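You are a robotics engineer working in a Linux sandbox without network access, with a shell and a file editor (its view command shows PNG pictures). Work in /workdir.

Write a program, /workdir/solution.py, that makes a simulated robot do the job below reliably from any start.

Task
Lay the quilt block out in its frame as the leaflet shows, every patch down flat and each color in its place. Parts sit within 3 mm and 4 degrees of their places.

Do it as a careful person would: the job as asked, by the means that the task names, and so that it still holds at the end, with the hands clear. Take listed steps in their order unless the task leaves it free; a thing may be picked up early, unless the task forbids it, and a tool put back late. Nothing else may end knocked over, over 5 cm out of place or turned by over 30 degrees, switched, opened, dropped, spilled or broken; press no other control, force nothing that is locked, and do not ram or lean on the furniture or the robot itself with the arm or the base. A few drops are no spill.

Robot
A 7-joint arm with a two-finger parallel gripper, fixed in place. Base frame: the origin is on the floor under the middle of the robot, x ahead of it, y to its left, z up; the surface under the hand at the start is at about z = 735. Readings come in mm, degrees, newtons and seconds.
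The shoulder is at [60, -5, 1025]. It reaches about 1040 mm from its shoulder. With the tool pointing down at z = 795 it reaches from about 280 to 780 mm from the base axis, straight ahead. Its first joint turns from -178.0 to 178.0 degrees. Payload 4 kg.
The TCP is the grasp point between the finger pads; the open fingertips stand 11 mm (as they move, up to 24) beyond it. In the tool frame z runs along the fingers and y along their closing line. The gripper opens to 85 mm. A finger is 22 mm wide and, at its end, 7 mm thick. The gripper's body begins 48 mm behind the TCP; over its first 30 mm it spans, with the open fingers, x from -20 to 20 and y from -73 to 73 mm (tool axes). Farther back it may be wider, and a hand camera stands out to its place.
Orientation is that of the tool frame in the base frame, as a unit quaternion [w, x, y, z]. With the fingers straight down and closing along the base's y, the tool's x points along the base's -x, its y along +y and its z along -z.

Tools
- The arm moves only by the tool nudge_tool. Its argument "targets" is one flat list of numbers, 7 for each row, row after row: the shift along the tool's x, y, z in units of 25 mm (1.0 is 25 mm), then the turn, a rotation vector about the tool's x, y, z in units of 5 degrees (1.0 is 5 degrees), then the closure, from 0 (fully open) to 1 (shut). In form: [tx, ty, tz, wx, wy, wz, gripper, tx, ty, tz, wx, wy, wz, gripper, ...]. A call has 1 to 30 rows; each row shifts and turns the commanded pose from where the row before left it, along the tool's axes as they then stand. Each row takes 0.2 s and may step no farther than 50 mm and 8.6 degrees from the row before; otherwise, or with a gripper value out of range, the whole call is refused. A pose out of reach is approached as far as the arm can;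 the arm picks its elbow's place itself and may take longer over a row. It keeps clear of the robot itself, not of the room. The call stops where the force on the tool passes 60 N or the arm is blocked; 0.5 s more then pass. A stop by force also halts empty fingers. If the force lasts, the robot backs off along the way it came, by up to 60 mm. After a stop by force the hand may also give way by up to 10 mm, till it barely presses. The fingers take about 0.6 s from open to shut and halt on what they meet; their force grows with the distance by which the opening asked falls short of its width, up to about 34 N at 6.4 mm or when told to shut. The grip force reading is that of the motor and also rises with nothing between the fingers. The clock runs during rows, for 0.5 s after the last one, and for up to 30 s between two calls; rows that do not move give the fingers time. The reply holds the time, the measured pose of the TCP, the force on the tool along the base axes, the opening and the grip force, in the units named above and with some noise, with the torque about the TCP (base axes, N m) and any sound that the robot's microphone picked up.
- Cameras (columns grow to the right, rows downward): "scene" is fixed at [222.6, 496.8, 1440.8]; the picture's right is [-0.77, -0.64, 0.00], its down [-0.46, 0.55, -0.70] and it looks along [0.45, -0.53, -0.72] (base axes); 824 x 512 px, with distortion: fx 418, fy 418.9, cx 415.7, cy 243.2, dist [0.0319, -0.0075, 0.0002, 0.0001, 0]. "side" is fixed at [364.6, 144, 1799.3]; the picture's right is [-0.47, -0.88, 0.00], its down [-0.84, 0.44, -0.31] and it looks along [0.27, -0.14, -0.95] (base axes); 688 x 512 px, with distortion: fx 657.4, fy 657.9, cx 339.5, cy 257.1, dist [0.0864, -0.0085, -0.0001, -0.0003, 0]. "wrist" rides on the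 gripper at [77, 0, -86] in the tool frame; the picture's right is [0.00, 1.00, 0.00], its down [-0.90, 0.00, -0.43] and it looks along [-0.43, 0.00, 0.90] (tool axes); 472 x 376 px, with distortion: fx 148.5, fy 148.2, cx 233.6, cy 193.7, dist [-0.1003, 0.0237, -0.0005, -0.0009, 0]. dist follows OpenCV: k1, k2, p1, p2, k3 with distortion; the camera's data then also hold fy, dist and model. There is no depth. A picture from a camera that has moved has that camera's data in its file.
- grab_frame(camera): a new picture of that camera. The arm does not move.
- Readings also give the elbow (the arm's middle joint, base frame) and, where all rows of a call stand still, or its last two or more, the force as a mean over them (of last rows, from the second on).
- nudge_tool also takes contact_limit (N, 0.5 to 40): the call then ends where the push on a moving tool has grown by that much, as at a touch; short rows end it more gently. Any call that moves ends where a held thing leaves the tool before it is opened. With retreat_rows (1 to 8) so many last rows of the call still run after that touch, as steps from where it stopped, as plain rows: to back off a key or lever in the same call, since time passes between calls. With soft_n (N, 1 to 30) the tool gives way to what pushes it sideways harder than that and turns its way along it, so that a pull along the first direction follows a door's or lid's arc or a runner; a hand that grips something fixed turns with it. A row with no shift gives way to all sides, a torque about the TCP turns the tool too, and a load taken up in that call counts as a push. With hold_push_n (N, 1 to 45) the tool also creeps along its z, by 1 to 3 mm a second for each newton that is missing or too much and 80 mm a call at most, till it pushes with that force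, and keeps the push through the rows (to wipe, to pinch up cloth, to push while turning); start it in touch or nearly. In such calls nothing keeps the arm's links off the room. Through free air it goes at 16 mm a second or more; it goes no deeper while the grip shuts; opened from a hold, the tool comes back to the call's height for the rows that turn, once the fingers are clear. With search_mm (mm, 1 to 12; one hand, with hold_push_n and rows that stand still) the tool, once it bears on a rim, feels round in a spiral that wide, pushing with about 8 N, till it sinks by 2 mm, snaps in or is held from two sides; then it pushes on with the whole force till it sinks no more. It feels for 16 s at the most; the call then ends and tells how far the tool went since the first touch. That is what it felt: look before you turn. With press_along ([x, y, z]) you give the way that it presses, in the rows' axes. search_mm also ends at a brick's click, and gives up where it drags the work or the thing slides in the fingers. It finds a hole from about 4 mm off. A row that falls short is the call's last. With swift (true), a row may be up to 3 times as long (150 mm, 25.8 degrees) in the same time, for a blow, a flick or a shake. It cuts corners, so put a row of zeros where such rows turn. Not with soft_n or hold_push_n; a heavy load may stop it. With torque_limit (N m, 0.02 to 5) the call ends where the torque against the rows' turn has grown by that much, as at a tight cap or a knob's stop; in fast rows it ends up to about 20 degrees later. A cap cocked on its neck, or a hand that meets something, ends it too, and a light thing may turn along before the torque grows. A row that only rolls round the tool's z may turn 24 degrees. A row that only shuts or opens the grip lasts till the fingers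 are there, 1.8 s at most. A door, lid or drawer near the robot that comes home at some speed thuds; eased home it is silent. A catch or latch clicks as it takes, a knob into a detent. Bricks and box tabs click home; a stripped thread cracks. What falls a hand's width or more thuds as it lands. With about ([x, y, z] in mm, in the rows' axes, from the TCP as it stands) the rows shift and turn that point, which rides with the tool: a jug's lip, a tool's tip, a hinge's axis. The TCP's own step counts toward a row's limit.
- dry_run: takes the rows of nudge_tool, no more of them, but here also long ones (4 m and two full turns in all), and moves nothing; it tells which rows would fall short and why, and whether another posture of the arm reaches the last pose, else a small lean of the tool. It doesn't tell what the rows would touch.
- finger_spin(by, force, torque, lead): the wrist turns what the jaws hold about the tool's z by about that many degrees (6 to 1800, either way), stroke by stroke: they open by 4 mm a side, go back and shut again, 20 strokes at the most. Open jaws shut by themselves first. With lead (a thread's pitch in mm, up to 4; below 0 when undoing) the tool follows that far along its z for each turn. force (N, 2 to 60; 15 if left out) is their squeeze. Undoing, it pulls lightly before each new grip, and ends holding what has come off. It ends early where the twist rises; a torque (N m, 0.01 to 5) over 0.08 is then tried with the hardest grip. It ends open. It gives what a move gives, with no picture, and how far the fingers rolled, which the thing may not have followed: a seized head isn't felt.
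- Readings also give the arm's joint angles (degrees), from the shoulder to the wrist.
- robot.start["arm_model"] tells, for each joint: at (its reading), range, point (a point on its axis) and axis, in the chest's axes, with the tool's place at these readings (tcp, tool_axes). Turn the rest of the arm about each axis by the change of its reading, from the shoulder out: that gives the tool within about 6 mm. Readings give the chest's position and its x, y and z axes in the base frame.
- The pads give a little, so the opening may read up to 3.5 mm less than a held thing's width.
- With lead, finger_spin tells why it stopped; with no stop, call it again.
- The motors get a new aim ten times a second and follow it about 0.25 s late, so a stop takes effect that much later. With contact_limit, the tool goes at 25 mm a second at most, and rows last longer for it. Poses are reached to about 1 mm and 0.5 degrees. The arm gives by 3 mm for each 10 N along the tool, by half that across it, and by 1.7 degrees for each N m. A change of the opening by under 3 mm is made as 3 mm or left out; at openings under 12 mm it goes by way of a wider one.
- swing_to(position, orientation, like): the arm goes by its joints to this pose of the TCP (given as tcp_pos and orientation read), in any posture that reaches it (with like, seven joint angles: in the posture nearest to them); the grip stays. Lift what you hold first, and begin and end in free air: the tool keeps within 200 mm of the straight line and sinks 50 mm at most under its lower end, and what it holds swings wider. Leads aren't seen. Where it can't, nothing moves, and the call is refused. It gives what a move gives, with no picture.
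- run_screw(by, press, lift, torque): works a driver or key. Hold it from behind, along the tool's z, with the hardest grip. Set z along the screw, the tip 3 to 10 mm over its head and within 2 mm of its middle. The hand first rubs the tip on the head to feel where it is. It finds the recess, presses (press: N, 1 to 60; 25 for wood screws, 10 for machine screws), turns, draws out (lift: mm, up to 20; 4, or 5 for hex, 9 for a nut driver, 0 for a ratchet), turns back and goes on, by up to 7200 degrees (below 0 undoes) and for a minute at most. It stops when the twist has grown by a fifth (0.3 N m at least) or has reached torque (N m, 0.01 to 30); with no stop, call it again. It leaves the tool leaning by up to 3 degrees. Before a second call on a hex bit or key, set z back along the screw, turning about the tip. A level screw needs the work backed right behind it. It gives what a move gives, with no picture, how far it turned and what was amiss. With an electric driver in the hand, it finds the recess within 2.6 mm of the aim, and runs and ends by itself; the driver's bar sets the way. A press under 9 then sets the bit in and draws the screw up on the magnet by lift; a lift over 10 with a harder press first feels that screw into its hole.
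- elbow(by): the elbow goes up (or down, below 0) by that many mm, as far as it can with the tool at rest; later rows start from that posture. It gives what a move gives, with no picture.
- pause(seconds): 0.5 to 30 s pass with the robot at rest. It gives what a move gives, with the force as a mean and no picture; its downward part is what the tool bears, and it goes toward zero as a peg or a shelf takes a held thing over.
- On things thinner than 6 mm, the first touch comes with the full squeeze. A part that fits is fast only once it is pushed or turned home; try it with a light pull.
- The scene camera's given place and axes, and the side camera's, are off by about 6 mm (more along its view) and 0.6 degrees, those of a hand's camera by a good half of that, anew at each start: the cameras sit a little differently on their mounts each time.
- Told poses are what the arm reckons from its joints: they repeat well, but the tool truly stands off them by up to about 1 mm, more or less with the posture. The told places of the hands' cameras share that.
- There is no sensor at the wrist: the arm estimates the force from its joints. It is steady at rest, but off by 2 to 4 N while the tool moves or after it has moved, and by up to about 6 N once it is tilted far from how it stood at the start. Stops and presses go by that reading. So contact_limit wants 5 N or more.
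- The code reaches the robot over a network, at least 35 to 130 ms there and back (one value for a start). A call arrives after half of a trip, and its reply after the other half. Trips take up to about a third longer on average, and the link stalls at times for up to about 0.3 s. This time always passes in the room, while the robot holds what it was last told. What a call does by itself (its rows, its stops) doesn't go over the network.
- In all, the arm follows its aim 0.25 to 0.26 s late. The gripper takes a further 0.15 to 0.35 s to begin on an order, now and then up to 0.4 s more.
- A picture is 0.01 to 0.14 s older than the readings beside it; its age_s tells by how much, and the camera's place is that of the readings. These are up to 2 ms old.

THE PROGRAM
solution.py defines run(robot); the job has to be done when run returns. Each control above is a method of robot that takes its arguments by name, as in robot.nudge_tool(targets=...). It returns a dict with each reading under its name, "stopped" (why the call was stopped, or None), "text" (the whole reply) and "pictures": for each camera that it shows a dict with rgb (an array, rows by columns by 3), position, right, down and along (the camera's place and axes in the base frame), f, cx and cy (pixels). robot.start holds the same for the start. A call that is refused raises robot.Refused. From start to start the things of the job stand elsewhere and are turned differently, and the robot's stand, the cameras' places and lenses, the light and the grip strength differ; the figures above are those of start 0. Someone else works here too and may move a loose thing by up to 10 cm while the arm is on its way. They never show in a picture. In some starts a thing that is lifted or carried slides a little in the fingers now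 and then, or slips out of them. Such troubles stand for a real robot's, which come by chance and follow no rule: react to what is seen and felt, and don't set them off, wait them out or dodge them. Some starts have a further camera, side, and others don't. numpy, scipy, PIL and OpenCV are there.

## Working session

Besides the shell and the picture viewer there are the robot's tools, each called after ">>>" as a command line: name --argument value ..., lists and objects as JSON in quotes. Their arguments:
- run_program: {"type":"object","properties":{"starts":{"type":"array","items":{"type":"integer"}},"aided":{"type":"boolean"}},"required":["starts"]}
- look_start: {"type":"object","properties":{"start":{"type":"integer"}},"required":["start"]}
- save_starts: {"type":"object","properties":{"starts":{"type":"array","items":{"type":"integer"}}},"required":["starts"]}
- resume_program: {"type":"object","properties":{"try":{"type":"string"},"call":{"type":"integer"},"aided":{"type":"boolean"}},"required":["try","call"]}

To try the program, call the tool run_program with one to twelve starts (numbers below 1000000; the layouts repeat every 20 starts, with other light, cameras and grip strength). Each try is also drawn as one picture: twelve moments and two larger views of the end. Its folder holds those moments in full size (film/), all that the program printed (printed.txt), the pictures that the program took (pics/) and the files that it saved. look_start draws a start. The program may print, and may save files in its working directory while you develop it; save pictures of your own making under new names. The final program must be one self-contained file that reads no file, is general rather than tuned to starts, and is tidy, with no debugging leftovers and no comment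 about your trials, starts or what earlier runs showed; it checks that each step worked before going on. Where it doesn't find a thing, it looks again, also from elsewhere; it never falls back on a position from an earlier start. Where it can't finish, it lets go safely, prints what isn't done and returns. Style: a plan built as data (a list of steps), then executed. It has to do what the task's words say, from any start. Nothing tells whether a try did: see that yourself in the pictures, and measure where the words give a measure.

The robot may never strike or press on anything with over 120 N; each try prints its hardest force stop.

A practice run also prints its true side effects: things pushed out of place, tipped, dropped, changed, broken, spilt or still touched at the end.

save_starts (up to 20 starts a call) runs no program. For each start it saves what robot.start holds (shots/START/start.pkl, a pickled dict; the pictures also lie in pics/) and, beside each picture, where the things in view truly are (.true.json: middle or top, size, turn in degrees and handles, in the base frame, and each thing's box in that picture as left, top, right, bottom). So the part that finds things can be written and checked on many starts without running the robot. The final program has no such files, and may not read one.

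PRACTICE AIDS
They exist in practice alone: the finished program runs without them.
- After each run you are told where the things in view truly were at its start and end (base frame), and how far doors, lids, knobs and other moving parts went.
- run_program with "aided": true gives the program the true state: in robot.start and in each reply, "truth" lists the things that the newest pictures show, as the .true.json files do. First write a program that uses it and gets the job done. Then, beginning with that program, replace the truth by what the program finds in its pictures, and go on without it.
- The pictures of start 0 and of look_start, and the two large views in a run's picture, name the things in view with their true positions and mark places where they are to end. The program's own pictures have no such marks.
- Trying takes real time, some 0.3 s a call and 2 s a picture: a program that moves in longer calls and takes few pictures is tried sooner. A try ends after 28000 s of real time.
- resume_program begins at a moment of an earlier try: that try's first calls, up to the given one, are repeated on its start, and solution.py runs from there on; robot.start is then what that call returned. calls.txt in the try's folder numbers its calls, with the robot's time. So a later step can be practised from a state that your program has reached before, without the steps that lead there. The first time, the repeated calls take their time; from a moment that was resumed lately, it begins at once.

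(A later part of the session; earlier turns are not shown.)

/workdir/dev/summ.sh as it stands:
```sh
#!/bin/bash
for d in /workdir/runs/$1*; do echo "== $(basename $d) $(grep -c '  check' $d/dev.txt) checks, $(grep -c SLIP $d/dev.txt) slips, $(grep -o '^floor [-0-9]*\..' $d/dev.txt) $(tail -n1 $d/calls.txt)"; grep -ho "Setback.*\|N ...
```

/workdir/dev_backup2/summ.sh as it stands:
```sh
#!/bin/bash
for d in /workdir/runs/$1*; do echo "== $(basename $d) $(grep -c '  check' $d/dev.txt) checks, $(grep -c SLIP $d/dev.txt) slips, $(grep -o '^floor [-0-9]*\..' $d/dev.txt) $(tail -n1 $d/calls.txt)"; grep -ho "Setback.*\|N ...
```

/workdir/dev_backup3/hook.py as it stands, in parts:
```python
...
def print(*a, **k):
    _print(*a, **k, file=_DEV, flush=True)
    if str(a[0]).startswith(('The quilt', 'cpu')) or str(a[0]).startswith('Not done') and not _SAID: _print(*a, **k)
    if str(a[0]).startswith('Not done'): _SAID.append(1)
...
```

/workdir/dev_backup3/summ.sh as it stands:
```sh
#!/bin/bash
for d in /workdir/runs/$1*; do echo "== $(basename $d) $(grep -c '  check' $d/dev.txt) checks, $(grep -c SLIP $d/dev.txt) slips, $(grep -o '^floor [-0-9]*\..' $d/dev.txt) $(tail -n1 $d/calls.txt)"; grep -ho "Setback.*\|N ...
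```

>>> run_program --starts '[1,3,8,9,22,24,25,26,27,46]' --aided true

```text
start 1: the program ran to its end; ended at 661 s after 413 calls; force stops 0; side effects: none; picture: runs/014_start1/film.png
truly, at the start (base frame, mm): block frame middle [630.0, 0.0, 754.0], turned -90.0 degrees; large square patch middle [742.0, -360.0, 755.0], turned -86.0 degrees; triangle patch middle [656.0, 316.0, 755.0], turned 2.0 degrees; cream curve patch middle [596.0, 215.0, 755.0], turned -92.0 degrees; navy arch patch middle [745.0, 215.0, 755.0], turned -88.0 degrees; corner square patch middle [750.0, 335.0, 755.0], turned -85.0 degrees; triangle patch middle [535.0, -339.0, 755.0], turned -2.0 degrees; cream curve patch middle [531.0, 215.0, 755.0], turned -87.0 degrees; navy arch patch middle [670.0, 216.0, 755.0], turned -93.0 degrees; corner square patch middle [640.0, -325.0, 755.0], turned -94.0 degrees; triangle patch middle [536.0, 340.0, 755.0], turned -93.0 degrees; cream curve patch middle [596.0, -215.0, 755.0], turned -88.0 degrees; navy arch patch middle [745.0, -214.0, 755.0], turned -92.0 degrees; corner square patch middle [680.0, 395.0, 755.0], turned -96.0 degrees; triangle patch middle [534.0, -390.0, 755.0], turned -178.0 degrees; cream curve patch middle [531.0, -215.0, 755.0], turned -93.0 degrees
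truly, at the end (base frame, mm): block frame middle [631.0, 0.0, 754.0], turned -90.0 degrees; large square patch middle [632.0, -1.0, 769.0], turned -45.0 degrees; triangle patch middle [601.0, 30.0, 769.0], turned 90.0 degrees; cream curve patch middle [561.0, 0.0, 769.0], turned 91.0 degrees; navy arch patch middle [713.0, 0.0, 769.0], turned -90.0 degrees; corner square patch middle [551.0, 80.0, 769.0], turned -90.0 degrees; triangle patch middle [661.0, 29.0, 769.0], turned 0.0 degrees; cream curve patch middle [630.0, -69.0, 769.0], turned 179.0 degrees; navy arch patch middle [631.0, -81.0, 769.0], turned 180.0 degrees; corner square patch middle [711.0, 80.0, 769.0], turned -90.0 degrees; triangle patch middle [660.0, -30.0, 769.0], turned -90.0 degrees; cream curve patch middle [631.0, 69.0, 769.0], turned 0.0 degrees; navy arch patch middle [631.0, 82.0, 769.0], turned 0.0 degrees; corner square patch middle [711.0, -80.0, 769.0], turned -90.0 degrees; triangle patch middle [602.0, -29.0, 769.0], turned 180.0 degrees; cream curve patch middle [701.0, 0.0, 769.0], turned -90.0 degrees
The quilt block is laid out.
cpu 25.384145726 wall 545.3431296348572

start 3: the program ran to its end; ended at 603 s after 390 calls; force stops 0; side effects: none; picture: runs/014_start3/film.png
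truly, at the start (base frame, mm): block frame middle [630.0, 0.0, 754.0], turned -90.0 degrees; large square patch middle [742.0, -360.0, 755.0], turned -86.0 degrees; triangle patch middle [656.0, 316.0, 755.0], turned 2.0 degrees; cream curve patch middle [596.0, 215.0, 755.0], turned -92.0 degrees; navy arch patch middle [745.0, 215.0, 755.0], turned -88.0 degrees; corner square patch middle [750.0, 335.0, 755.0], turned -85.0 degrees; triangle patch middle [535.0, -339.0, 755.0], turned -2.0 degrees; cream curve patch middle [531.0, 215.0, 755.0], turned -87.0 degrees; navy arch patch middle [670.0, 216.0, 755.0], turned -93.0 degrees; corner square patch middle [640.0, -325.0, 755.0], turned -94.0 degrees; triangle patch middle [536.0, 340.0, 755.0], turned -93.0 degrees; cream curve patch middle [596.0, -215.0, 755.0], turned -88.0 degrees; navy arch patch middle [745.0, -214.0, 755.0], turned -92.0 degrees; corner square patch middle [680.0, 395.0, 755.0], turned -96.0 degrees; triangle patch middle [534.0, -390.0, 755.0], turned -178.0 degrees; cream curve patch middle [531.0, -215.0, 755.0], turned -93.0 degrees
truly, at the end (base frame, mm): block frame middle [631.0, 0.0, 754.0], turned -90.0 degrees; large square patch middle [632.0, 0.0, 769.0], turned -45.0 degrees; triangle patch middle [602.0, 30.0, 769.0], turned 90.0 degrees; cream curve patch middle [630.0, -69.0, 769.0], turned 180.0 degrees; navy arch patch middle [712.0, 0.0, 769.0], turned -90.0 degrees; corner square patch middle [551.0, 80.0, 769.0], turned -90.0 degrees; triangle patch middle [661.0, 29.0, 769.0], turned 0.0 degrees; cream curve patch middle [700.0, 0.0, 769.0], turned -90.0 degrees; navy arch patch middle [631.0, -81.0, 769.0], turned 180.0 degrees; corner square patch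 middle [711.0, 80.0, 769.0], turned -90.0 degrees; triangle patch middle [661.0, -29.0, 769.0], turned -90.0 degrees; cream curve patch middle [561.0, 1.0, 769.0], turned 89.0 degrees; navy arch patch middle [630.0, 82.0, 769.0], turned 0.0 degrees; corner square patch middle [710.0, -80.0, 769.0], turned 180.0 degrees; triangle patch middle [601.0, -29.0, 769.0], turned 180.0 degrees; cream curve patch middle [630.0, 70.0, 769.0], turned 0.0 degrees
The quilt block is laid out.
cpu 23.459356873 wall 470.05413007736206

start 8: the program ran to its end; ended at 618 s after 391 calls; force stops 0; side effects: none; picture: runs/014_start8/film.png
truly, at the start (base frame, mm): block frame middle [630.0, 0.0, 754.0], turned -90.0 degrees; large square patch middle [742.0, -360.0, 755.0], turned -86.0 degrees; triangle patch middle [656.0, 315.0, 755.0], turned 2.0 degrees; cream curve patch middle [596.0, 215.0, 755.0], turned -92.0 degrees; navy arch patch middle [745.0, 215.0, 755.0], turned -88.0 degrees; corner square patch middle [750.0, 335.0, 755.0], turned -85.0 degrees; triangle patch middle [535.0, -339.0, 755.0], turned -2.0 degrees; cream curve patch middle [531.0, 215.0, 755.0], turned -87.0 degrees; navy arch patch middle [670.0, 216.0, 755.0], turned -93.0 degrees; corner square patch middle [640.0, -325.0, 755.0], turned -94.0 degrees; triangle patch middle [536.0, 340.0, 755.0], turned -93.0 degrees; cream curve patch middle [596.0, -215.0, 755.0], turned -88.0 degrees; navy arch patch middle [745.0, -215.0, 755.0], turned -92.0 degrees; corner square patch middle [680.0, 395.0, 755.0], turned -96.0 degrees; triangle patch middle [534.0, -390.0, 755.0], turned -178.0 degrees; cream curve patch middle [531.0, -215.0, 755.0], turned -93.0 degrees
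truly, at the end (base frame, mm): block frame middle [630.0, 1.0, 754.0], turned -90.0 degrees; large square patch middle [631.0, 1.0, 769.0], turned -46.0 degrees; triangle patch middle [601.0, 31.0, 769.0], turned 90.0 degrees; cream curve patch middle [561.0, 1.0, 769.0], turned 90.0 degrees; navy arch patch middle [712.0, 0.0, 769.0], turned -90.0 degrees; corner square patch middle [551.0, 81.0, 769.0], turned -90.0 degrees; triangle patch middle [660.0, 29.0, 769.0], turned 0.0 degrees; cream curve patch middle [630.0, -69.0, 769.0], turned 180.0 degrees; navy arch patch middle [630.0, -81.0, 769.0], turned 180.0 degrees; corner square patch middle [550.0, -79.0, 769.0], turned -90.0 degrees; triangle patch middle [660.0, -29.0, 769.0], turned -90.0 degrees; cream curve patch middle [630.0, 70.0, 769.0], turned 0.0 degrees; navy arch patch middle [630.0, 82.0, 769.0], turned 0.0 degrees; corner square patch middle [710.0, -80.0, 769.0], turned 180.0 degrees; triangle patch middle [601.0, -29.0, 769.0], turned 180.0 degrees; cream curve patch middle [700.0, 1.0, 769.0], turned -90.0 degrees
The quilt block is laid out.
cpu 20.833418811 wall 509.4674608707428

start 9: the program ran to its end; ended at 606 s after 391 calls; force stops 0; side effects: none; picture: runs/014_start9/film.png
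truly, at the start (base frame, mm): block frame middle [630.0, 0.0, 754.0], turned -90.0 degrees; large square patch middle [742.0, -360.0, 755.0], turned -86.0 degrees; triangle patch middle [656.0, 316.0, 755.0], turned 2.0 degrees; cream curve patch middle [596.0, 215.0, 755.0], turned -92.0 degrees; navy arch patch middle [745.0, 215.0, 755.0], turned -88.0 degrees; corner square patch middle [750.0, 335.0, 755.0], turned -85.0 degrees; triangle patch middle [535.0, -339.0, 755.0], turned -2.0 degrees; cream curve patch middle [531.0, 215.0, 755.0], turned -87.0 degrees; navy arch patch middle [670.0, 216.0, 755.0], turned -93.0 degrees; corner square patch middle [640.0, -325.0, 755.0], turned -94.0 degrees; triangle patch middle [536.0, 340.0, 755.0], turned -93.0 degrees; cream curve patch middle [596.0, -215.0, 755.0], turned -88.0 degrees; navy arch patch middle [745.0, -214.0, 755.0], turned -92.0 degrees; corner square patch middle [680.0, 395.0, 755.0], turned -96.0 degrees; triangle patch middle [534.0, -390.0, 755.0], turned -178.0 degrees; cream curve patch middle [531.0, -215.0, 755.0], turned -93.0 degrees
truly, at the end (base frame, mm): block frame middle [630.0, 0.0, 754.0], turned -90.0 degrees; large square patch middle [630.0, -1.0, 769.0], turned -44.0 degrees; triangle patch middle [601.0, 29.0, 769.0], turned 90.0 degrees; cream curve patch middle [629.0, -70.0, 769.0], turned 180.0 degrees; navy arch patch middle [712.0, 0.0, 769.0], turned -90.0 degrees; corner square patch middle [550.0, 80.0, 769.0], turned -90.0 degrees; triangle patch middle [659.0, 29.0, 769.0], turned 0.0 degrees; cream curve patch middle [700.0, 0.0, 769.0], turned -90.0 degrees; navy arch patch middle [630.0, -82.0, 769.0], turned -180.0 degrees; corner square patch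 middle [710.0, 79.0, 769.0], turned -90.0 degrees; triangle patch middle [660.0, -30.0, 769.0], turned -90.0 degrees; cream curve patch middle [561.0, -1.0, 769.0], turned 90.0 degrees; navy arch patch middle [630.0, 81.0, 769.0], turned 0.0 degrees; corner square patch middle [710.0, -80.0, 769.0], turned -90.0 degrees; triangle patch middle [600.0, -30.0, 769.0], turned 180.0 degrees; cream curve patch middle [631.0, 69.0, 769.0], turned 0.0 degrees
The quilt block is laid out.
cpu 20.855684191 wall 489.6785924434662

start 22: the program ran to its end; ended at 846 s after 494 calls; force stops 0; side effects: none; picture: runs/014_start22/film.png
truly, at the start (base frame, mm): block frame middle [630.0, 0.0, 754.0], turned -90.0 degrees; large square patch middle [742.0, -360.0, 755.0], turned -86.0 degrees; triangle patch middle [656.0, 316.0, 755.0], turned 2.0 degrees; cream curve patch middle [596.0, 215.0, 755.0], turned -92.0 degrees; navy arch patch middle [745.0, 215.0, 755.0], turned -88.0 degrees; corner square patch middle [750.0, 335.0, 755.0], turned -85.0 degrees; triangle patch middle [535.0, -339.0, 755.0], turned -2.0 degrees; cream curve patch middle [531.0, 215.0, 755.0], turned -87.0 degrees; navy arch patch middle [670.0, 216.0, 755.0], turned -93.0 degrees; corner square patch middle [640.0, -325.0, 755.0], turned -94.0 degrees; triangle patch middle [536.0, 340.0, 755.0], turned -93.0 degrees; cream curve patch middle [596.0, -215.0, 755.0], turned -88.0 degrees; navy arch patch middle [745.0, -214.0, 755.0], turned -92.0 degrees; corner square patch middle [680.0, 395.0, 755.0], turned -96.0 degrees; triangle patch middle [534.0, -390.0, 755.0], turned -178.0 degrees; cream curve patch middle [531.0, -215.0, 755.0], turned -93.0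 degrees
truly, at the end (base frame, mm): block frame middle [566.0, 8.0, 754.0], turned -90.0 degrees; large square patch middle [565.0, 8.0, 769.0], turned -45.0 degrees; triangle patch middle [537.0, 37.0, 769.0], turned 90.0 degrees; cream curve patch middle [565.0, -62.0, 769.0], turned 180.0 degrees; navy arch patch middle [648.0, 8.0, 769.0], turned -90.0 degrees; corner square patch middle [486.0, 88.0, 769.0], turned -90.0 degrees; triangle patch middle [595.0, 38.0, 769.0], turned -1.0 degrees; cream curve patch middle [636.0, 7.0, 769.0], turned -90.0 degrees; navy arch patch middle [566.0, -74.0, 769.0], turned 180.0 degrees; corner square patch middle [486.0, -72.0, 769.0], turned -90.0 degrees; triangle patch middle [596.0, -21.0, 769.0], turned -90.0 degrees; cream curve patch middle [496.0, 8.0, 769.0], turned 90.0 degrees; navy arch patch middle [566.0, 90.0, 769.0], turned 0.0 degrees; corner square patch middle [646.0, -72.0, 769.0], turned -90.0 degrees; triangle patch middle [536.0, -22.0, 769.0], turned 180.0 degrees; cream curve patch middle [565.0, 78.0, 769.0], turned 0.0 degrees
The quilt block is laid out.
cpu 40.866846073 wall 657.1215450763702

start 24: the program ran to its end; ended at 663 s after 409 calls; force stops 0; side effects: none; picture: runs/014_start24/film.png
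truly, at the start (base frame, mm): block frame middle [630.0, 0.0, 754.0], turned -90.0 degrees; large square patch middle [742.0, -360.0, 755.0], turned -86.0 degrees; triangle patch middle [656.0, 316.0, 755.0], turned 2.0 degrees; cream curve patch middle [596.0, 215.0, 755.0], turned -92.0 degrees; navy arch patch middle [745.0, 215.0, 755.0], turned -88.0 degrees; corner square patch middle [750.0, 335.0, 755.0], turned -85.0 degrees; triangle patch middle [535.0, -339.0, 755.0], turned -2.0 degrees; cream curve patch middle [531.0, 215.0, 755.0], turned -87.0 degrees; navy arch patch middle [670.0, 216.0, 755.0], turned -93.0 degrees; corner square patch middle [640.0, -325.0, 755.0], turned -94.0 degrees; triangle patch middle [536.0, 340.0, 755.0], turned -93.0 degrees; cream curve patch middle [596.0, -215.0, 755.0], turned -88.0 degrees; navy arch patch middle [745.0, -214.0, 755.0], turned -92.0 degrees; corner square patch middle [680.0, 395.0, 755.0], turned -96.0 degrees; triangle patch middle [534.0, -390.0, 755.0], turned -178.0 degrees; cream curve patch middle [531.0, -215.0, 755.0], turned -93.0 degrees
truly, at the end (base frame, mm): block frame middle [630.0, 0.0, 754.0], turned -90.0 degrees; large square patch middle [631.0, 1.0, 769.0], turned -45.0 degrees; triangle patch middle [601.0, 30.0, 769.0], turned 90.0 degrees; cream curve patch middle [630.0, -69.0, 769.0], turned -180.0 degrees; navy arch patch middle [712.0, 0.0, 769.0], turned -90.0 degrees; corner square patch middle [550.0, 80.0, 769.0], turned -90.0 degrees; triangle patch middle [660.0, 29.0, 769.0], turned 0.0 degrees; cream curve patch middle [700.0, 0.0, 769.0], turned -90.0 degrees; navy arch patch middle [630.0, -81.0, 769.0], turned -180.0 degrees; corner square patch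 middle [550.0, -80.0, 769.0], turned -90.0 degrees; triangle patch middle [660.0, -29.0, 769.0], turned -90.0 degrees; cream curve patch middle [560.0, 1.0, 769.0], turned 90.0 degrees; navy arch patch middle [630.0, 82.0, 769.0], turned 0.0 degrees; corner square patch middle [710.0, -80.0, 769.0], turned -180.0 degrees; triangle patch middle [601.0, -29.0, 769.0], turned -180.0 degrees; cream curve patch middle [631.0, 70.0, 769.0], turned 0.0 degrees
The quilt block is laid out.
cpu 46.305374273000005 wall 531.2056293487549

start 25: the program ran to its end; ended at 577 s after 376 calls; force stops 0; side effects: none; picture: runs/014_start25/film.png
truly, at the start (base frame, mm): block frame middle [630.0, 0.0, 754.0], turned -90.0 degrees; large square patch middle [742.0, -360.0, 755.0], turned -86.0 degrees; triangle patch middle [656.0, 315.0, 755.0], turned 2.0 degrees; cream curve patch middle [596.0, 215.0, 755.0], turned -92.0 degrees; navy arch patch middle [745.0, 215.0, 755.0], turned -88.0 degrees; corner square patch middle [750.0, 335.0, 755.0], turned -85.0 degrees; triangle patch middle [535.0, -339.0, 755.0], turned -2.0 degrees; cream curve patch middle [531.0, 215.0, 755.0], turned -87.0 degrees; navy arch patch middle [670.0, 216.0, 755.0], turned -93.0 degrees; corner square patch middle [640.0, -325.0, 755.0], turned -94.0 degrees; triangle patch middle [536.0, 340.0, 755.0], turned -93.0 degrees; cream curve patch middle [596.0, -215.0, 755.0], turned -88.0 degrees; navy arch patch middle [745.0, -215.0, 755.0], turned -92.0 degrees; corner square patch middle [680.0, 395.0, 755.0], turned -96.0 degrees; triangle patch middle [534.0, -390.0, 755.0], turned -178.0 degrees; cream curve patch middle [531.0, -215.0, 755.0], turned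 -93.0 degrees
truly, at the end (base frame, mm): block frame middle [630.0, 0.0, 754.0], turned -90.0 degrees; large square patch middle [630.0, 1.0, 769.0], turned -45.0 degrees; triangle patch middle [600.0, 30.0, 769.0], turned 91.0 degrees; cream curve patch middle [560.0, 0.0, 769.0], turned 91.0 degrees; navy arch patch middle [712.0, 0.0, 769.0], turned -90.0 degrees; corner square patch middle [550.0, 80.0, 769.0], turned -90.0 degrees; triangle patch middle [659.0, 29.0, 769.0], turned 0.0 degrees; cream curve patch middle [630.0, -70.0, 769.0], turned -180.0 degrees; navy arch patch middle [630.0, -82.0, 769.0], turned -180.0 degrees; corner square patch middle [710.0, 79.0, 769.0], turned -90.0 degrees; triangle patch middle [659.0, -30.0, 769.0], turned -89.0 degrees; cream curve patch middle [629.0, 70.0, 769.0], turned 0.0 degrees; navy arch patch middle [629.0, 82.0, 769.0], turned 0.0 degrees; corner square patch middle [710.0, -80.0, 769.0], turned -180.0 degrees; triangle patch middle [600.0, -30.0, 769.0], turned -179.0 degrees; cream curve patch middle [700.0, 0.0, 769.0], turned -90.0 degrees
The quilt block is laid out.
cpu 20.078318122 wall 463.4419720172882

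start 26: the program ran to its end; ended at 588 s after 391 calls; force stops 0; side effects: none; picture: runs/014_start26/film.png
truly, at the start (base frame, mm): block frame middle [630.0, 0.0, 754.0], turned -90.0 degrees; large square patch middle [742.0, -360.0, 755.0], turned -86.0 degrees; triangle patch middle [656.0, 315.0, 755.0], turned 2.0 degrees; cream curve patch middle [596.0, 215.0, 755.0], turned -92.0 degrees; navy arch patch middle [745.0, 215.0, 755.0], turned -88.0 degrees; corner square patch middle [750.0, 335.0, 755.0], turned -85.0 degrees; triangle patch middle [535.0, -339.0, 755.0], turned -2.0 degrees; cream curve patch middle [531.0, 215.0, 755.0], turned -87.0 degrees; navy arch patch middle [670.0, 216.0, 755.0], turned -93.0 degrees; corner square patch middle [640.0, -325.0, 755.0], turned -94.0 degrees; triangle patch middle [536.0, 340.0, 755.0], turned -93.0 degrees; cream curve patch middle [596.0, -215.0, 755.0], turned -88.0 degrees; navy arch patch middle [745.0, -215.0, 755.0], turned -92.0 degrees; corner square patch middle [680.0, 395.0, 755.0], turned -96.0 degrees; triangle patch middle [534.0, -390.0, 755.0], turned -178.0 degrees; cream curve patch middle [531.0, -215.0, 755.0], turned -93.0 degrees
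truly, at the end (base frame, mm): block frame middle [630.0, 0.0, 754.0], turned -90.0 degrees; large square patch middle [630.0, 0.0, 769.0], turned -45.0 degrees; triangle patch middle [601.0, 30.0, 769.0], turned 90.0 degrees; cream curve patch middle [630.0, -69.0, 769.0], turned 180.0 degrees; navy arch patch middle [630.0, -81.0, 769.0], turned -180.0 degrees; corner square patch middle [550.0, 80.0, 769.0], turned -90.0 degrees; triangle patch middle [660.0, 30.0, 769.0], turned 0.0 degrees; cream curve patch middle [700.0, 0.0, 769.0], turned -90.0 degrees; navy arch patch middle [548.0, 0.0, 769.0], turned 90.0 degrees; corner square patch middle [550.0, -80.0, 769.0], turned -90.0 degrees; triangle patch middle [659.0, -29.0, 769.0], turned -90.0 degrees; cream curve patch middle [560.0, 0.0, 769.0], turned 90.0 degrees; navy arch patch middle [712.0, 1.0, 769.0], turned -90.0 degrees; corner square patch middle [710.0, -80.0, 769.0], turned -180.0 degrees; triangle patch middle [601.0, -29.0, 769.0], turned -180.0 degrees; cream curve patch middle [629.0, 70.0, 769.0], turned 0.0 degrees
The quilt block is laid out.
cpu 20.422019613 wall 464.95281958580017

start 27: the program ran to its end; ended at 613 s after 385 calls; force stops 0; side effects: none; picture: runs/014_start27/film.png
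truly, at the start (base frame, mm): block frame middle [627.0, -4.0, 754.0], turned -89.0 degrees; large square patch middle [748.0, -361.0, 755.0], turned -85.0 degrees; triangle patch middle [645.0, 312.0, 755.0], turned 3.0 degrees; cream curve patch middle [588.0, 210.0, 755.0], turned -91.0 degrees; navy arch patch middle [737.0, 214.0, 755.0], turned -87.0 degrees; corner square patch middle [739.0, 334.0, 755.0], turned -84.0 degrees; triangle patch middle [541.0, -345.0, 755.0], turned -1.0 degrees; cream curve patch middle [523.0, 209.0, 755.0], turned -86.0 degrees; navy arch patch middle [662.0, 213.0, 755.0], turned -92.0 degrees; corner square patch middle [645.0, -329.0, 755.0], turned -93.0 degrees; triangle patch middle [525.0, 334.0, 755.0], turned -92.0 degrees; cream curve patch middle [598.0, -220.0, 755.0], turned -87.0 degrees; navy arch patch middle [747.0, -216.0, 755.0], turned -91.0 degrees; corner square patch middle [667.0, 392.0, 755.0], turned -95.0 degrees; triangle patch middle [541.0, -396.0, 755.0], turned -177.0 degrees; cream curve patch middle [533.0, -221.0, 755.0], turned -92.0 degrees
truly, at the end (base frame, mm): block frame middle [629.0, -4.0, 754.0], turned -89.0 degrees; large square patch middle [629.0, -4.0, 769.0], turned -43.0 degrees; triangle patch middle [599.0, 24.0, 769.0], turned 92.0 degrees; cream curve patch middle [630.0, -74.0, 769.0], turned -179.0 degrees; navy arch patch middle [710.0, -2.0, 769.0], turned -89.0 degrees; corner square patch middle [547.0, 74.0, 769.0], turned -89.0 degrees; triangle patch middle [658.0, 26.0, 769.0], turned 1.0 degrees; cream curve patch middle [698.0, -3.0, 769.0], turned -89.0 degrees; navy arch patch middle [630.0, -86.0, 769.0], turned -179.0 degrees; corner square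 patch middle [707.0, 78.0, 769.0], turned -89.0 degrees; triangle patch middle [659.0, -33.0, 769.0], turned -89.0 degrees; cream curve patch middle [559.0, -5.0, 769.0], turned 91.0 degrees; navy arch patch middle [627.0, 78.0, 769.0], turned 1.0 degrees; corner square patch middle [710.0, -82.0, 769.0], turned -179.0 degrees; triangle patch middle [600.0, -34.0, 769.0], turned -178.0 degrees; cream curve patch middle [627.0, 66.0, 769.0], turned 2.0 degrees
The quilt block is laid out.
cpu 25.552708835 wall 490.22925758361816

start 46: the program ran to its end; ended at 655 s after 421 calls; force stops 0; side effects: none; picture: runs/014_start46/film.png
truly, at the start (base frame, mm): block frame middle [630.0, 0.0, 754.0], turned -90.0 degrees; large square patch middle [742.0, -360.0, 755.0], turned -86.0 degrees; triangle patch middle [656.0, 316.0, 755.0], turned 2.0 degrees; cream curve patch middle [596.0, 215.0, 755.0], turned -92.0 degrees; navy arch patch middle [745.0, 215.0, 755.0], turned -88.0 degrees; corner square patch middle [750.0, 335.0, 755.0], turned -85.0 degrees; triangle patch middle [535.0, -339.0, 755.0], turned -2.0 degrees; cream curve patch middle [531.0, 215.0, 755.0], turned -87.0 degrees; navy arch patch middle [670.0, 216.0, 755.0], turned -93.0 degrees; corner square patch middle [640.0, -325.0, 755.0], turned -94.0 degrees; triangle patch middle [536.0, 340.0, 755.0], turned -93.0 degrees; cream curve patch middle [596.0, -215.0, 755.0], turned -88.0 degrees; navy arch patch middle [745.0, -214.0, 755.0], turned -92.0 degrees; corner square patch middle [680.0, 395.0, 755.0], turned -96.0 degrees; triangle patch middle [534.0, -390.0, 755.0], turned -178.0 degrees; cream curve patch middle [531.0, -215.0, 755.0], turned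 -93.0 degrees
truly, at the end (base frame, mm): block frame middle [630.0, 1.0, 754.0], turned -90.0 degrees; large square patch middle [629.0, 1.0, 769.0], turned -45.0 degrees; triangle patch middle [600.0, 30.0, 769.0], turned 90.0 degrees; cream curve patch middle [630.0, -69.0, 769.0], turned -180.0 degrees; navy arch patch middle [712.0, 1.0, 769.0], turned -90.0 degrees; corner square patch middle [550.0, 80.0, 769.0], turned -90.0 degrees; triangle patch middle [660.0, 29.0, 769.0], turned 0.0 degrees; cream curve patch middle [700.0, 1.0, 769.0], turned -90.0 degrees; navy arch patch middle [630.0, -81.0, 769.0], turned -180.0 degrees; corner square patch middle [710.0, 81.0, 769.0], turned -90.0 degrees; triangle patch middle [660.0, -29.0, 769.0], turned -90.0 degrees; cream curve patch middle [560.0, 1.0, 769.0], turned 90.0 degrees; navy arch patch middle [630.0, 82.0, 769.0], turned 0.0 degrees; corner square patch middle [710.0, -79.0, 769.0], turned -180.0 degrees; triangle patch middle [601.0, -29.0, 769.0], turned -180.0 degrees; cream curve patch middle [629.0, 70.0, 769.0], turned 0.0 degrees
The quilt block is laid out.
cpu 21.140967462000003 wall 531.2999775409698
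```

```bash
cd /workdir/dev; ./summ.sh 014
```

```text
== 014_start1 19 checks, 1 slips, floor -2.0 413 661.3 s nudge_tool
      1 TRUE study [-0.99  0.22 -1.53] yaw -2.4 tilt 0
      1  study [613.45 375.74 749.83] tilt 2 quality 0.61
      1 refined [612.99 375.17 749.94] tilt 0 0.96
      1 middle yellow large square': dropped
== 014_start22 18 checks, 4 slips, floor -0.2 494 845.8 s nudge_tool
      1 Setback in 'find the frame': the frame's seams are not clear in the pictures
      3 near right teal corner square': the patch does not go down
      1 near left teal triangle': dropped
      1 middle yellow large square': dropped
== 014_start24 18 checks, 0 slips, floor 2.5 409 662.9 s nudge_tool
      1 far left teal corner square': dropped
      1 near left pink corner square': the fingers did not find the patch
== 014_start25 18 checks, 0 slips, floor 5.8 376 576.6 s nudge_tool
== 014_start26 19 checks, 2 slips, floor -3.9 391 587.6 s nudge_tool
== 014_start27 18 checks, 1 slips, floor 0.0 385 612.5 s nudge_tool
      1 TRUE study [ 1.51  0.58 -4.58] yaw 0.1 tilt 0
      1  study [644.07 226.1  753.46] tilt 3 quality 0.82
      1 refined [644.17 226.12 749.22] tilt 2 0.91
== 014_start3 18 checks, 0 slips, floor 6.8 390 602.7 s nudge_tool
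      1 right cream curve': the fingers did not find the patch
== 014_start46 21 checks, 2 slips, floor 4.4 421 655.2 s nudge_tool
== 014_start8 19 checks, 0 slips, floor 6.6 391 617.9 s nudge_tool
== 014_start9 19 checks, 0 slips, floor 6.0 391 606.1 s nudge_tool
```

```bash
cd /workdir/dev; sed -n '/^near right teal corner/,/^far right pink/p' ../runs/014_start22/dev.txt | grep -v "loose" | cut -c1-210 | head -50; grep -B6 "did not find" ../runs/014_start24/dev.txt ../runs/014_start3/dev.txt -h | grep -v loose | cut -c1-160
```

```text
near right teal corner square
    [pic 25]  above 1 1.0
    [pic 26]  examine [ 640.12 -324.54  749.76] 0.5 1.0 38
  grasp 0.1 lean 0 twist 65.0 at [ 640.1  -324.52  749.44] from above [-0.04 -0.03  0.22 -0.01  0.01  0.04]
  width 11.9 [ 0.5   0.11  0.26 -0.12 -0.29 -0.02]
    [pic 27] TRUE held [-0.1  -0.12 -3.76] yaw -5.1 tilt 1    held still [ 0.01 -0.01 -0.04] 0.5 3 moved [-0.58 -0.   -4.34] 1.0 6
    SLIP
    frame [-0.16 -0.54  0.11  0.09 -0.02 -0.04] 1.0 142 142
  touch entry [3. 3.] 3.2 off [ 1.12 -0.13  3.38 -0.13 -0.15 -0.21] 3.0
Setback in 'lay the near right teal corner square': the patch does not go down
near right teal corner square
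    [pic 30]  above 1 0.95
    [pic 31]  examine [ 640.44 -324.57  749.34] 0.7 0.97 38
  grasp 0.1 lean 0 twist 64.0 at [ 640.46 -324.53  749.29] from above [ 0.02 -0.06  0.04 -0.01  0.    0.05]
  width 11.9 [-0.16  0.21  0.01 -0.01  0.1   0.14]
    [pic 32] TRUE held [-0.58  0.04 -3.12] yaw -5.7 tilt 1    held still [ 0.08 -0.21 -0.06] 0.5 3 moved [ 0.06 -0.21 -4.67] 1.0 6
    SLIP
    frame [ 0.02  0.11  0.11  0.1  -0.02  0.01] 1.0 143 143
  touch entry [3. 3.] 3.2 off [-0.05  0.28  2.92 -0.22  0.13 -0.2 ] 3.0
Setback in 'lay the near right teal corner square': the patch does not go down
near right teal corner square
    [pic 35]  above 1 1.0
    [pic 36]  examine [ 641.33 -324.41  749.67] 0.6 1.0 38
  grasp 0.1 lean 0 twist 64.0 at [ 641.34 -324.38  749.46] from above [-0.06  0.01  0.2  -0.01  0.01  0.14]
  width 11.9 [-0.24  0.07 -0.36  0.06 -0.12  0.23]
    [pic 37] TRUE held [ 0.35  0.65 -2.56] yaw -5.0 tilt 0    held still [-0.   -0.09 -0.07] 0.5 3 moved [-0.37 -0.14 -4.36] 1.0 6
    SLIP
    frame [-0.04 -0.08  0.09  0.09 -0.02 -0.01] 1.0 140 140
  touch entry [3. 3.] 3.2 off [-0.26  0.1   2.8  -0.18  0.01  0.03] 2.8
Setback in 'lay the near right teal corner square': the patch does not go down
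near right teal corner square
    [pic 40]  above 1 0.95
    [pic 41]  examine [ 640.81 -324.5   748.61] 0.9 0.97 38
  grasp 0.1 lean 0 twist 63.0 at [ 640.86 -324.38  748.98] from above [ 0.07 -0.05 -0.26 -0.02 -0.    0.08]
  width 11.9 [-0.06 -0.04  0.52  0.22 -0.18  0.23]
    [pic 42] TRUE held [-0.04  0.41  0.19] yaw 0.1 tilt 0    held still [ 0.1  -0.1   0.03] 1.0 6 moved [ 0.62 -0.12  0.6 ] 1.0 6
    frame [-0.   -0.2   0.2   0.09 -0.02  0.01] 1.0 144 144
  touch entry [3. 3.] 3.2 off [-0.49 -0.32 -0.37 -0.05 -0.06 -0.2 ] 2.6
  slid [-0.   -0.03  0.    0.    0.    0.05] z 0.9
    [pic 43]    [pic 44]    frame [ 0.08  0.32  0.15  0.06 -0.15  0.07] 1.0 109 109
  check [-0.14  0.32 -0.14] 1.0 free [ 0.15 -0.75 -0.1 ] 1.0 rise 0.6 OFF [-0.84 -0.41] [0.94 0.09] crowd 0.32
far right pink corner square
  check [-0.21 -0.28  0.07] 1.0 free [-0.52  0.19 -0.47] 1.0 rise -0.5 OFF [0.54 0.55] [0.78 0.13] crowd 0.2
near left pink corner square
    [pic 19]  above 1 0.91
    [pic 20]  examine [749.95 335.05 750.29] 0.6 0.97 34
  grasp 1.9 lean 12 twist -31.0 at [749.97 335.05 749.82] from above [-0.02  0.    0.07  0.    0.01  0.04]
  width 0.0 [ 0.44  0.35 -0.24 -0.04 -0.09 -0.29]
Setback in 'lay the near left pink corner square': the fingers did not find the patch
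--
  check [ 0.14 -0.59 -0.3 ] 0.88 free [ 0.17 -0.89  1.85] 0.92 rise 1.0 OFF [-0.9  -0.04] [0.9  0.14] crowd 0.13
right cream curve
    [pic 71]  above 1 1.0
    [pic 72]  examine [594.83 215.87 750.15] 0.7 0.98 55
  grasp 0.3 lean 0 twist -23.0 at [594.8  215.92 749.78] from above [-0.04 -0.27  0.38  0.01  0.01  0.02]
  width 0.0 [-0.51  0.27  0.02  0.   -0.13 -0.11]
Setback in 'lay the right cream curve': the fingers did not find the patch
```

```bash
cd /workdir/dev; cat > t32.py <<'EOF'
import glob,re,numpy as np
rows=[]
for f in sorted(glob.glob('/workdir/runs/0*/dev.txt')):
    if f.split('/')[-2][:3]<'006': continue
    name=''; tz=None
    for l in open(f):
        if re.match(r'^(far|near|left|right|middle) ',l): name=l.split()[-1]
        m=re.search(r'TRUE held \[(.*?)\] yaw (\S+) tilt (\d+)',l)
        if m: tz=[float(v) for v in m[1].split()]+[float(m[2]),float(m[3])]; slip=False
        if 'SLIP' in l: slip=True
        m=re.search(r'touch entry .* off \[(.*?)\] (\S+)',l)
        if m:
            z=float(m[1].split()[2])
            rows.append(z)
            if z>1.3: print(f.split('/')[-2],name,'z %.1f'%z,'clear',m[2],'true',tz if tz and abs(tz[1])<20 else None,'SLIP' if slip else '')
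print(len(rows),np.percentile(rows,[1,10,50,90]))
EOF
python3 t32.py
```

```text
008_start24 triangle z 1.6 clear 2.8 true [0.21, -0.05, -1.41, -0.1, 0.0] 
008_start24 triangle z 1.5 clear 2.8 true [0.21, -0.05, -1.41, -0.1, 0.0] 
008_start24 triangle z 1.5 clear 1.84 true [0.21, -0.05, -1.41, -0.1, 0.0] 
008_start25 curve z 1.5 clear 2.6 true [-0.14, 0.14, -2.54, 0.1, 0.0] 
008_start25 curve z 1.6 clear 3.16 true [-0.14, 0.14, -2.54, 0.1, 0.0] 
008_start25 curve z 1.5 clear 1.2 true [-0.14, 0.14, -2.54, 0.1, 0.0] 
008_start3 curve z 1.3 clear 2.0 true [0.03, 0.42, -1.44, -0.5, 0.0] 
008_start3 curve z 1.6 clear 2.8 true [0.03, 0.42, -1.44, -0.5, 0.0] 
008_start3 curve z 1.3 clear 1.0 true [0.03, 0.42, -1.44, -0.5, 0.0] 
008_start9 arch z 5.3 clear -0.2 true [0.43, -0.2, 1.3, -0.3, 1.0] SLIP
008_start9 arch z 4.8 clear 0.6 true [0.43, -0.2, 1.3, -0.3, 1.0] SLIP
008_start9 arch z 4.3 clear -1.2 true [0.43, -0.2, 1.3, -0.3, 1.0] SLIP
008_start9 arch z 4.3 clear 0.8 true [0.43, -0.2, 1.3, -0.3, 1.0] SLIP
008_start9 arch z 5.0 clear 0.2 true [0.91, 0.04, 0.63, -0.2, 0.0] 
008_start9 arch z 2.3 clear 0.6 true [0.91, 0.04, 0.63, -0.2, 0.0] 
008_start9 arch z 2.9 clear -0.6 true [0.91, 0.04, 0.63, -0.2, 0.0] 
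008_start9 arch z 3.1 clear -0.6 true [0.91, 0.04, 0.63, -0.2, 0.0] 
008_start9 square z 2.0 clear 0.2 true [0.55, 0.16, 0.0, -0.5, 0.0] 
008_start9 square z 1.6 clear -0.2 true [0.55, 0.16, 0.0, -0.5, 0.0] 
008_start9 square z 1.7 clear -0.2 true [0.55, 0.16, 0.0, -0.5, 0.0] 
011_start20 arch z 3.5 clear 0.2 true [0.7, -0.39, -0.01, -1.0, 0.0] SLIP
011_start29 arch z 3.6 clear -0.8 true None 
011_start29 arch z 3.9 clear 0.2 true None 
012_start29 arch z 3.9 clear -0.6 true None 
012_start29 arch z 3.5 clear -0.2 true None 
012_start29 arch z 3.5 clear 0.6 true None 
012_start41 square z 3.4 clear 3.2 true [0.12, 0.61, -3.27, -0.3, 0.0] 
012_start41 arch z 5.4 clear 0.6 true [0.78, 0.79, -8.35, -0.4, 15.0] SLIP
012_start41 arch z 5.5 clear -0.2 true [0.78, 0.79, -8.35, -0.4, 15.0] SLIP
012_start41 arch z 6.9 clear -0.2 true [0.78, 0.79, -8.35, -0.4, 15.0] SLIP
012_start41 arch z 4.0 clear -1.8 true [0.78, 0.79, -8.35, -0.4, 15.0] SLIP
013_start29 arch z 4.0 clear 0.2 true None 
014_start22 square z 3.4 clear 3.0 true [-0.1, -0.12, -3.76, -5.1, 1.0] SLIP
014_start22 square z 2.9 clear 3.0 true [-0.58, 0.04, -3.12, -5.7, 1.0] SLIP
014_start22 square z 2.8 clear 2.8 true [0.35, 0.65, -2.56, -5.0, 0.0] SLIP
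492 [-0.86  -0.459  0.04   0.719]
```

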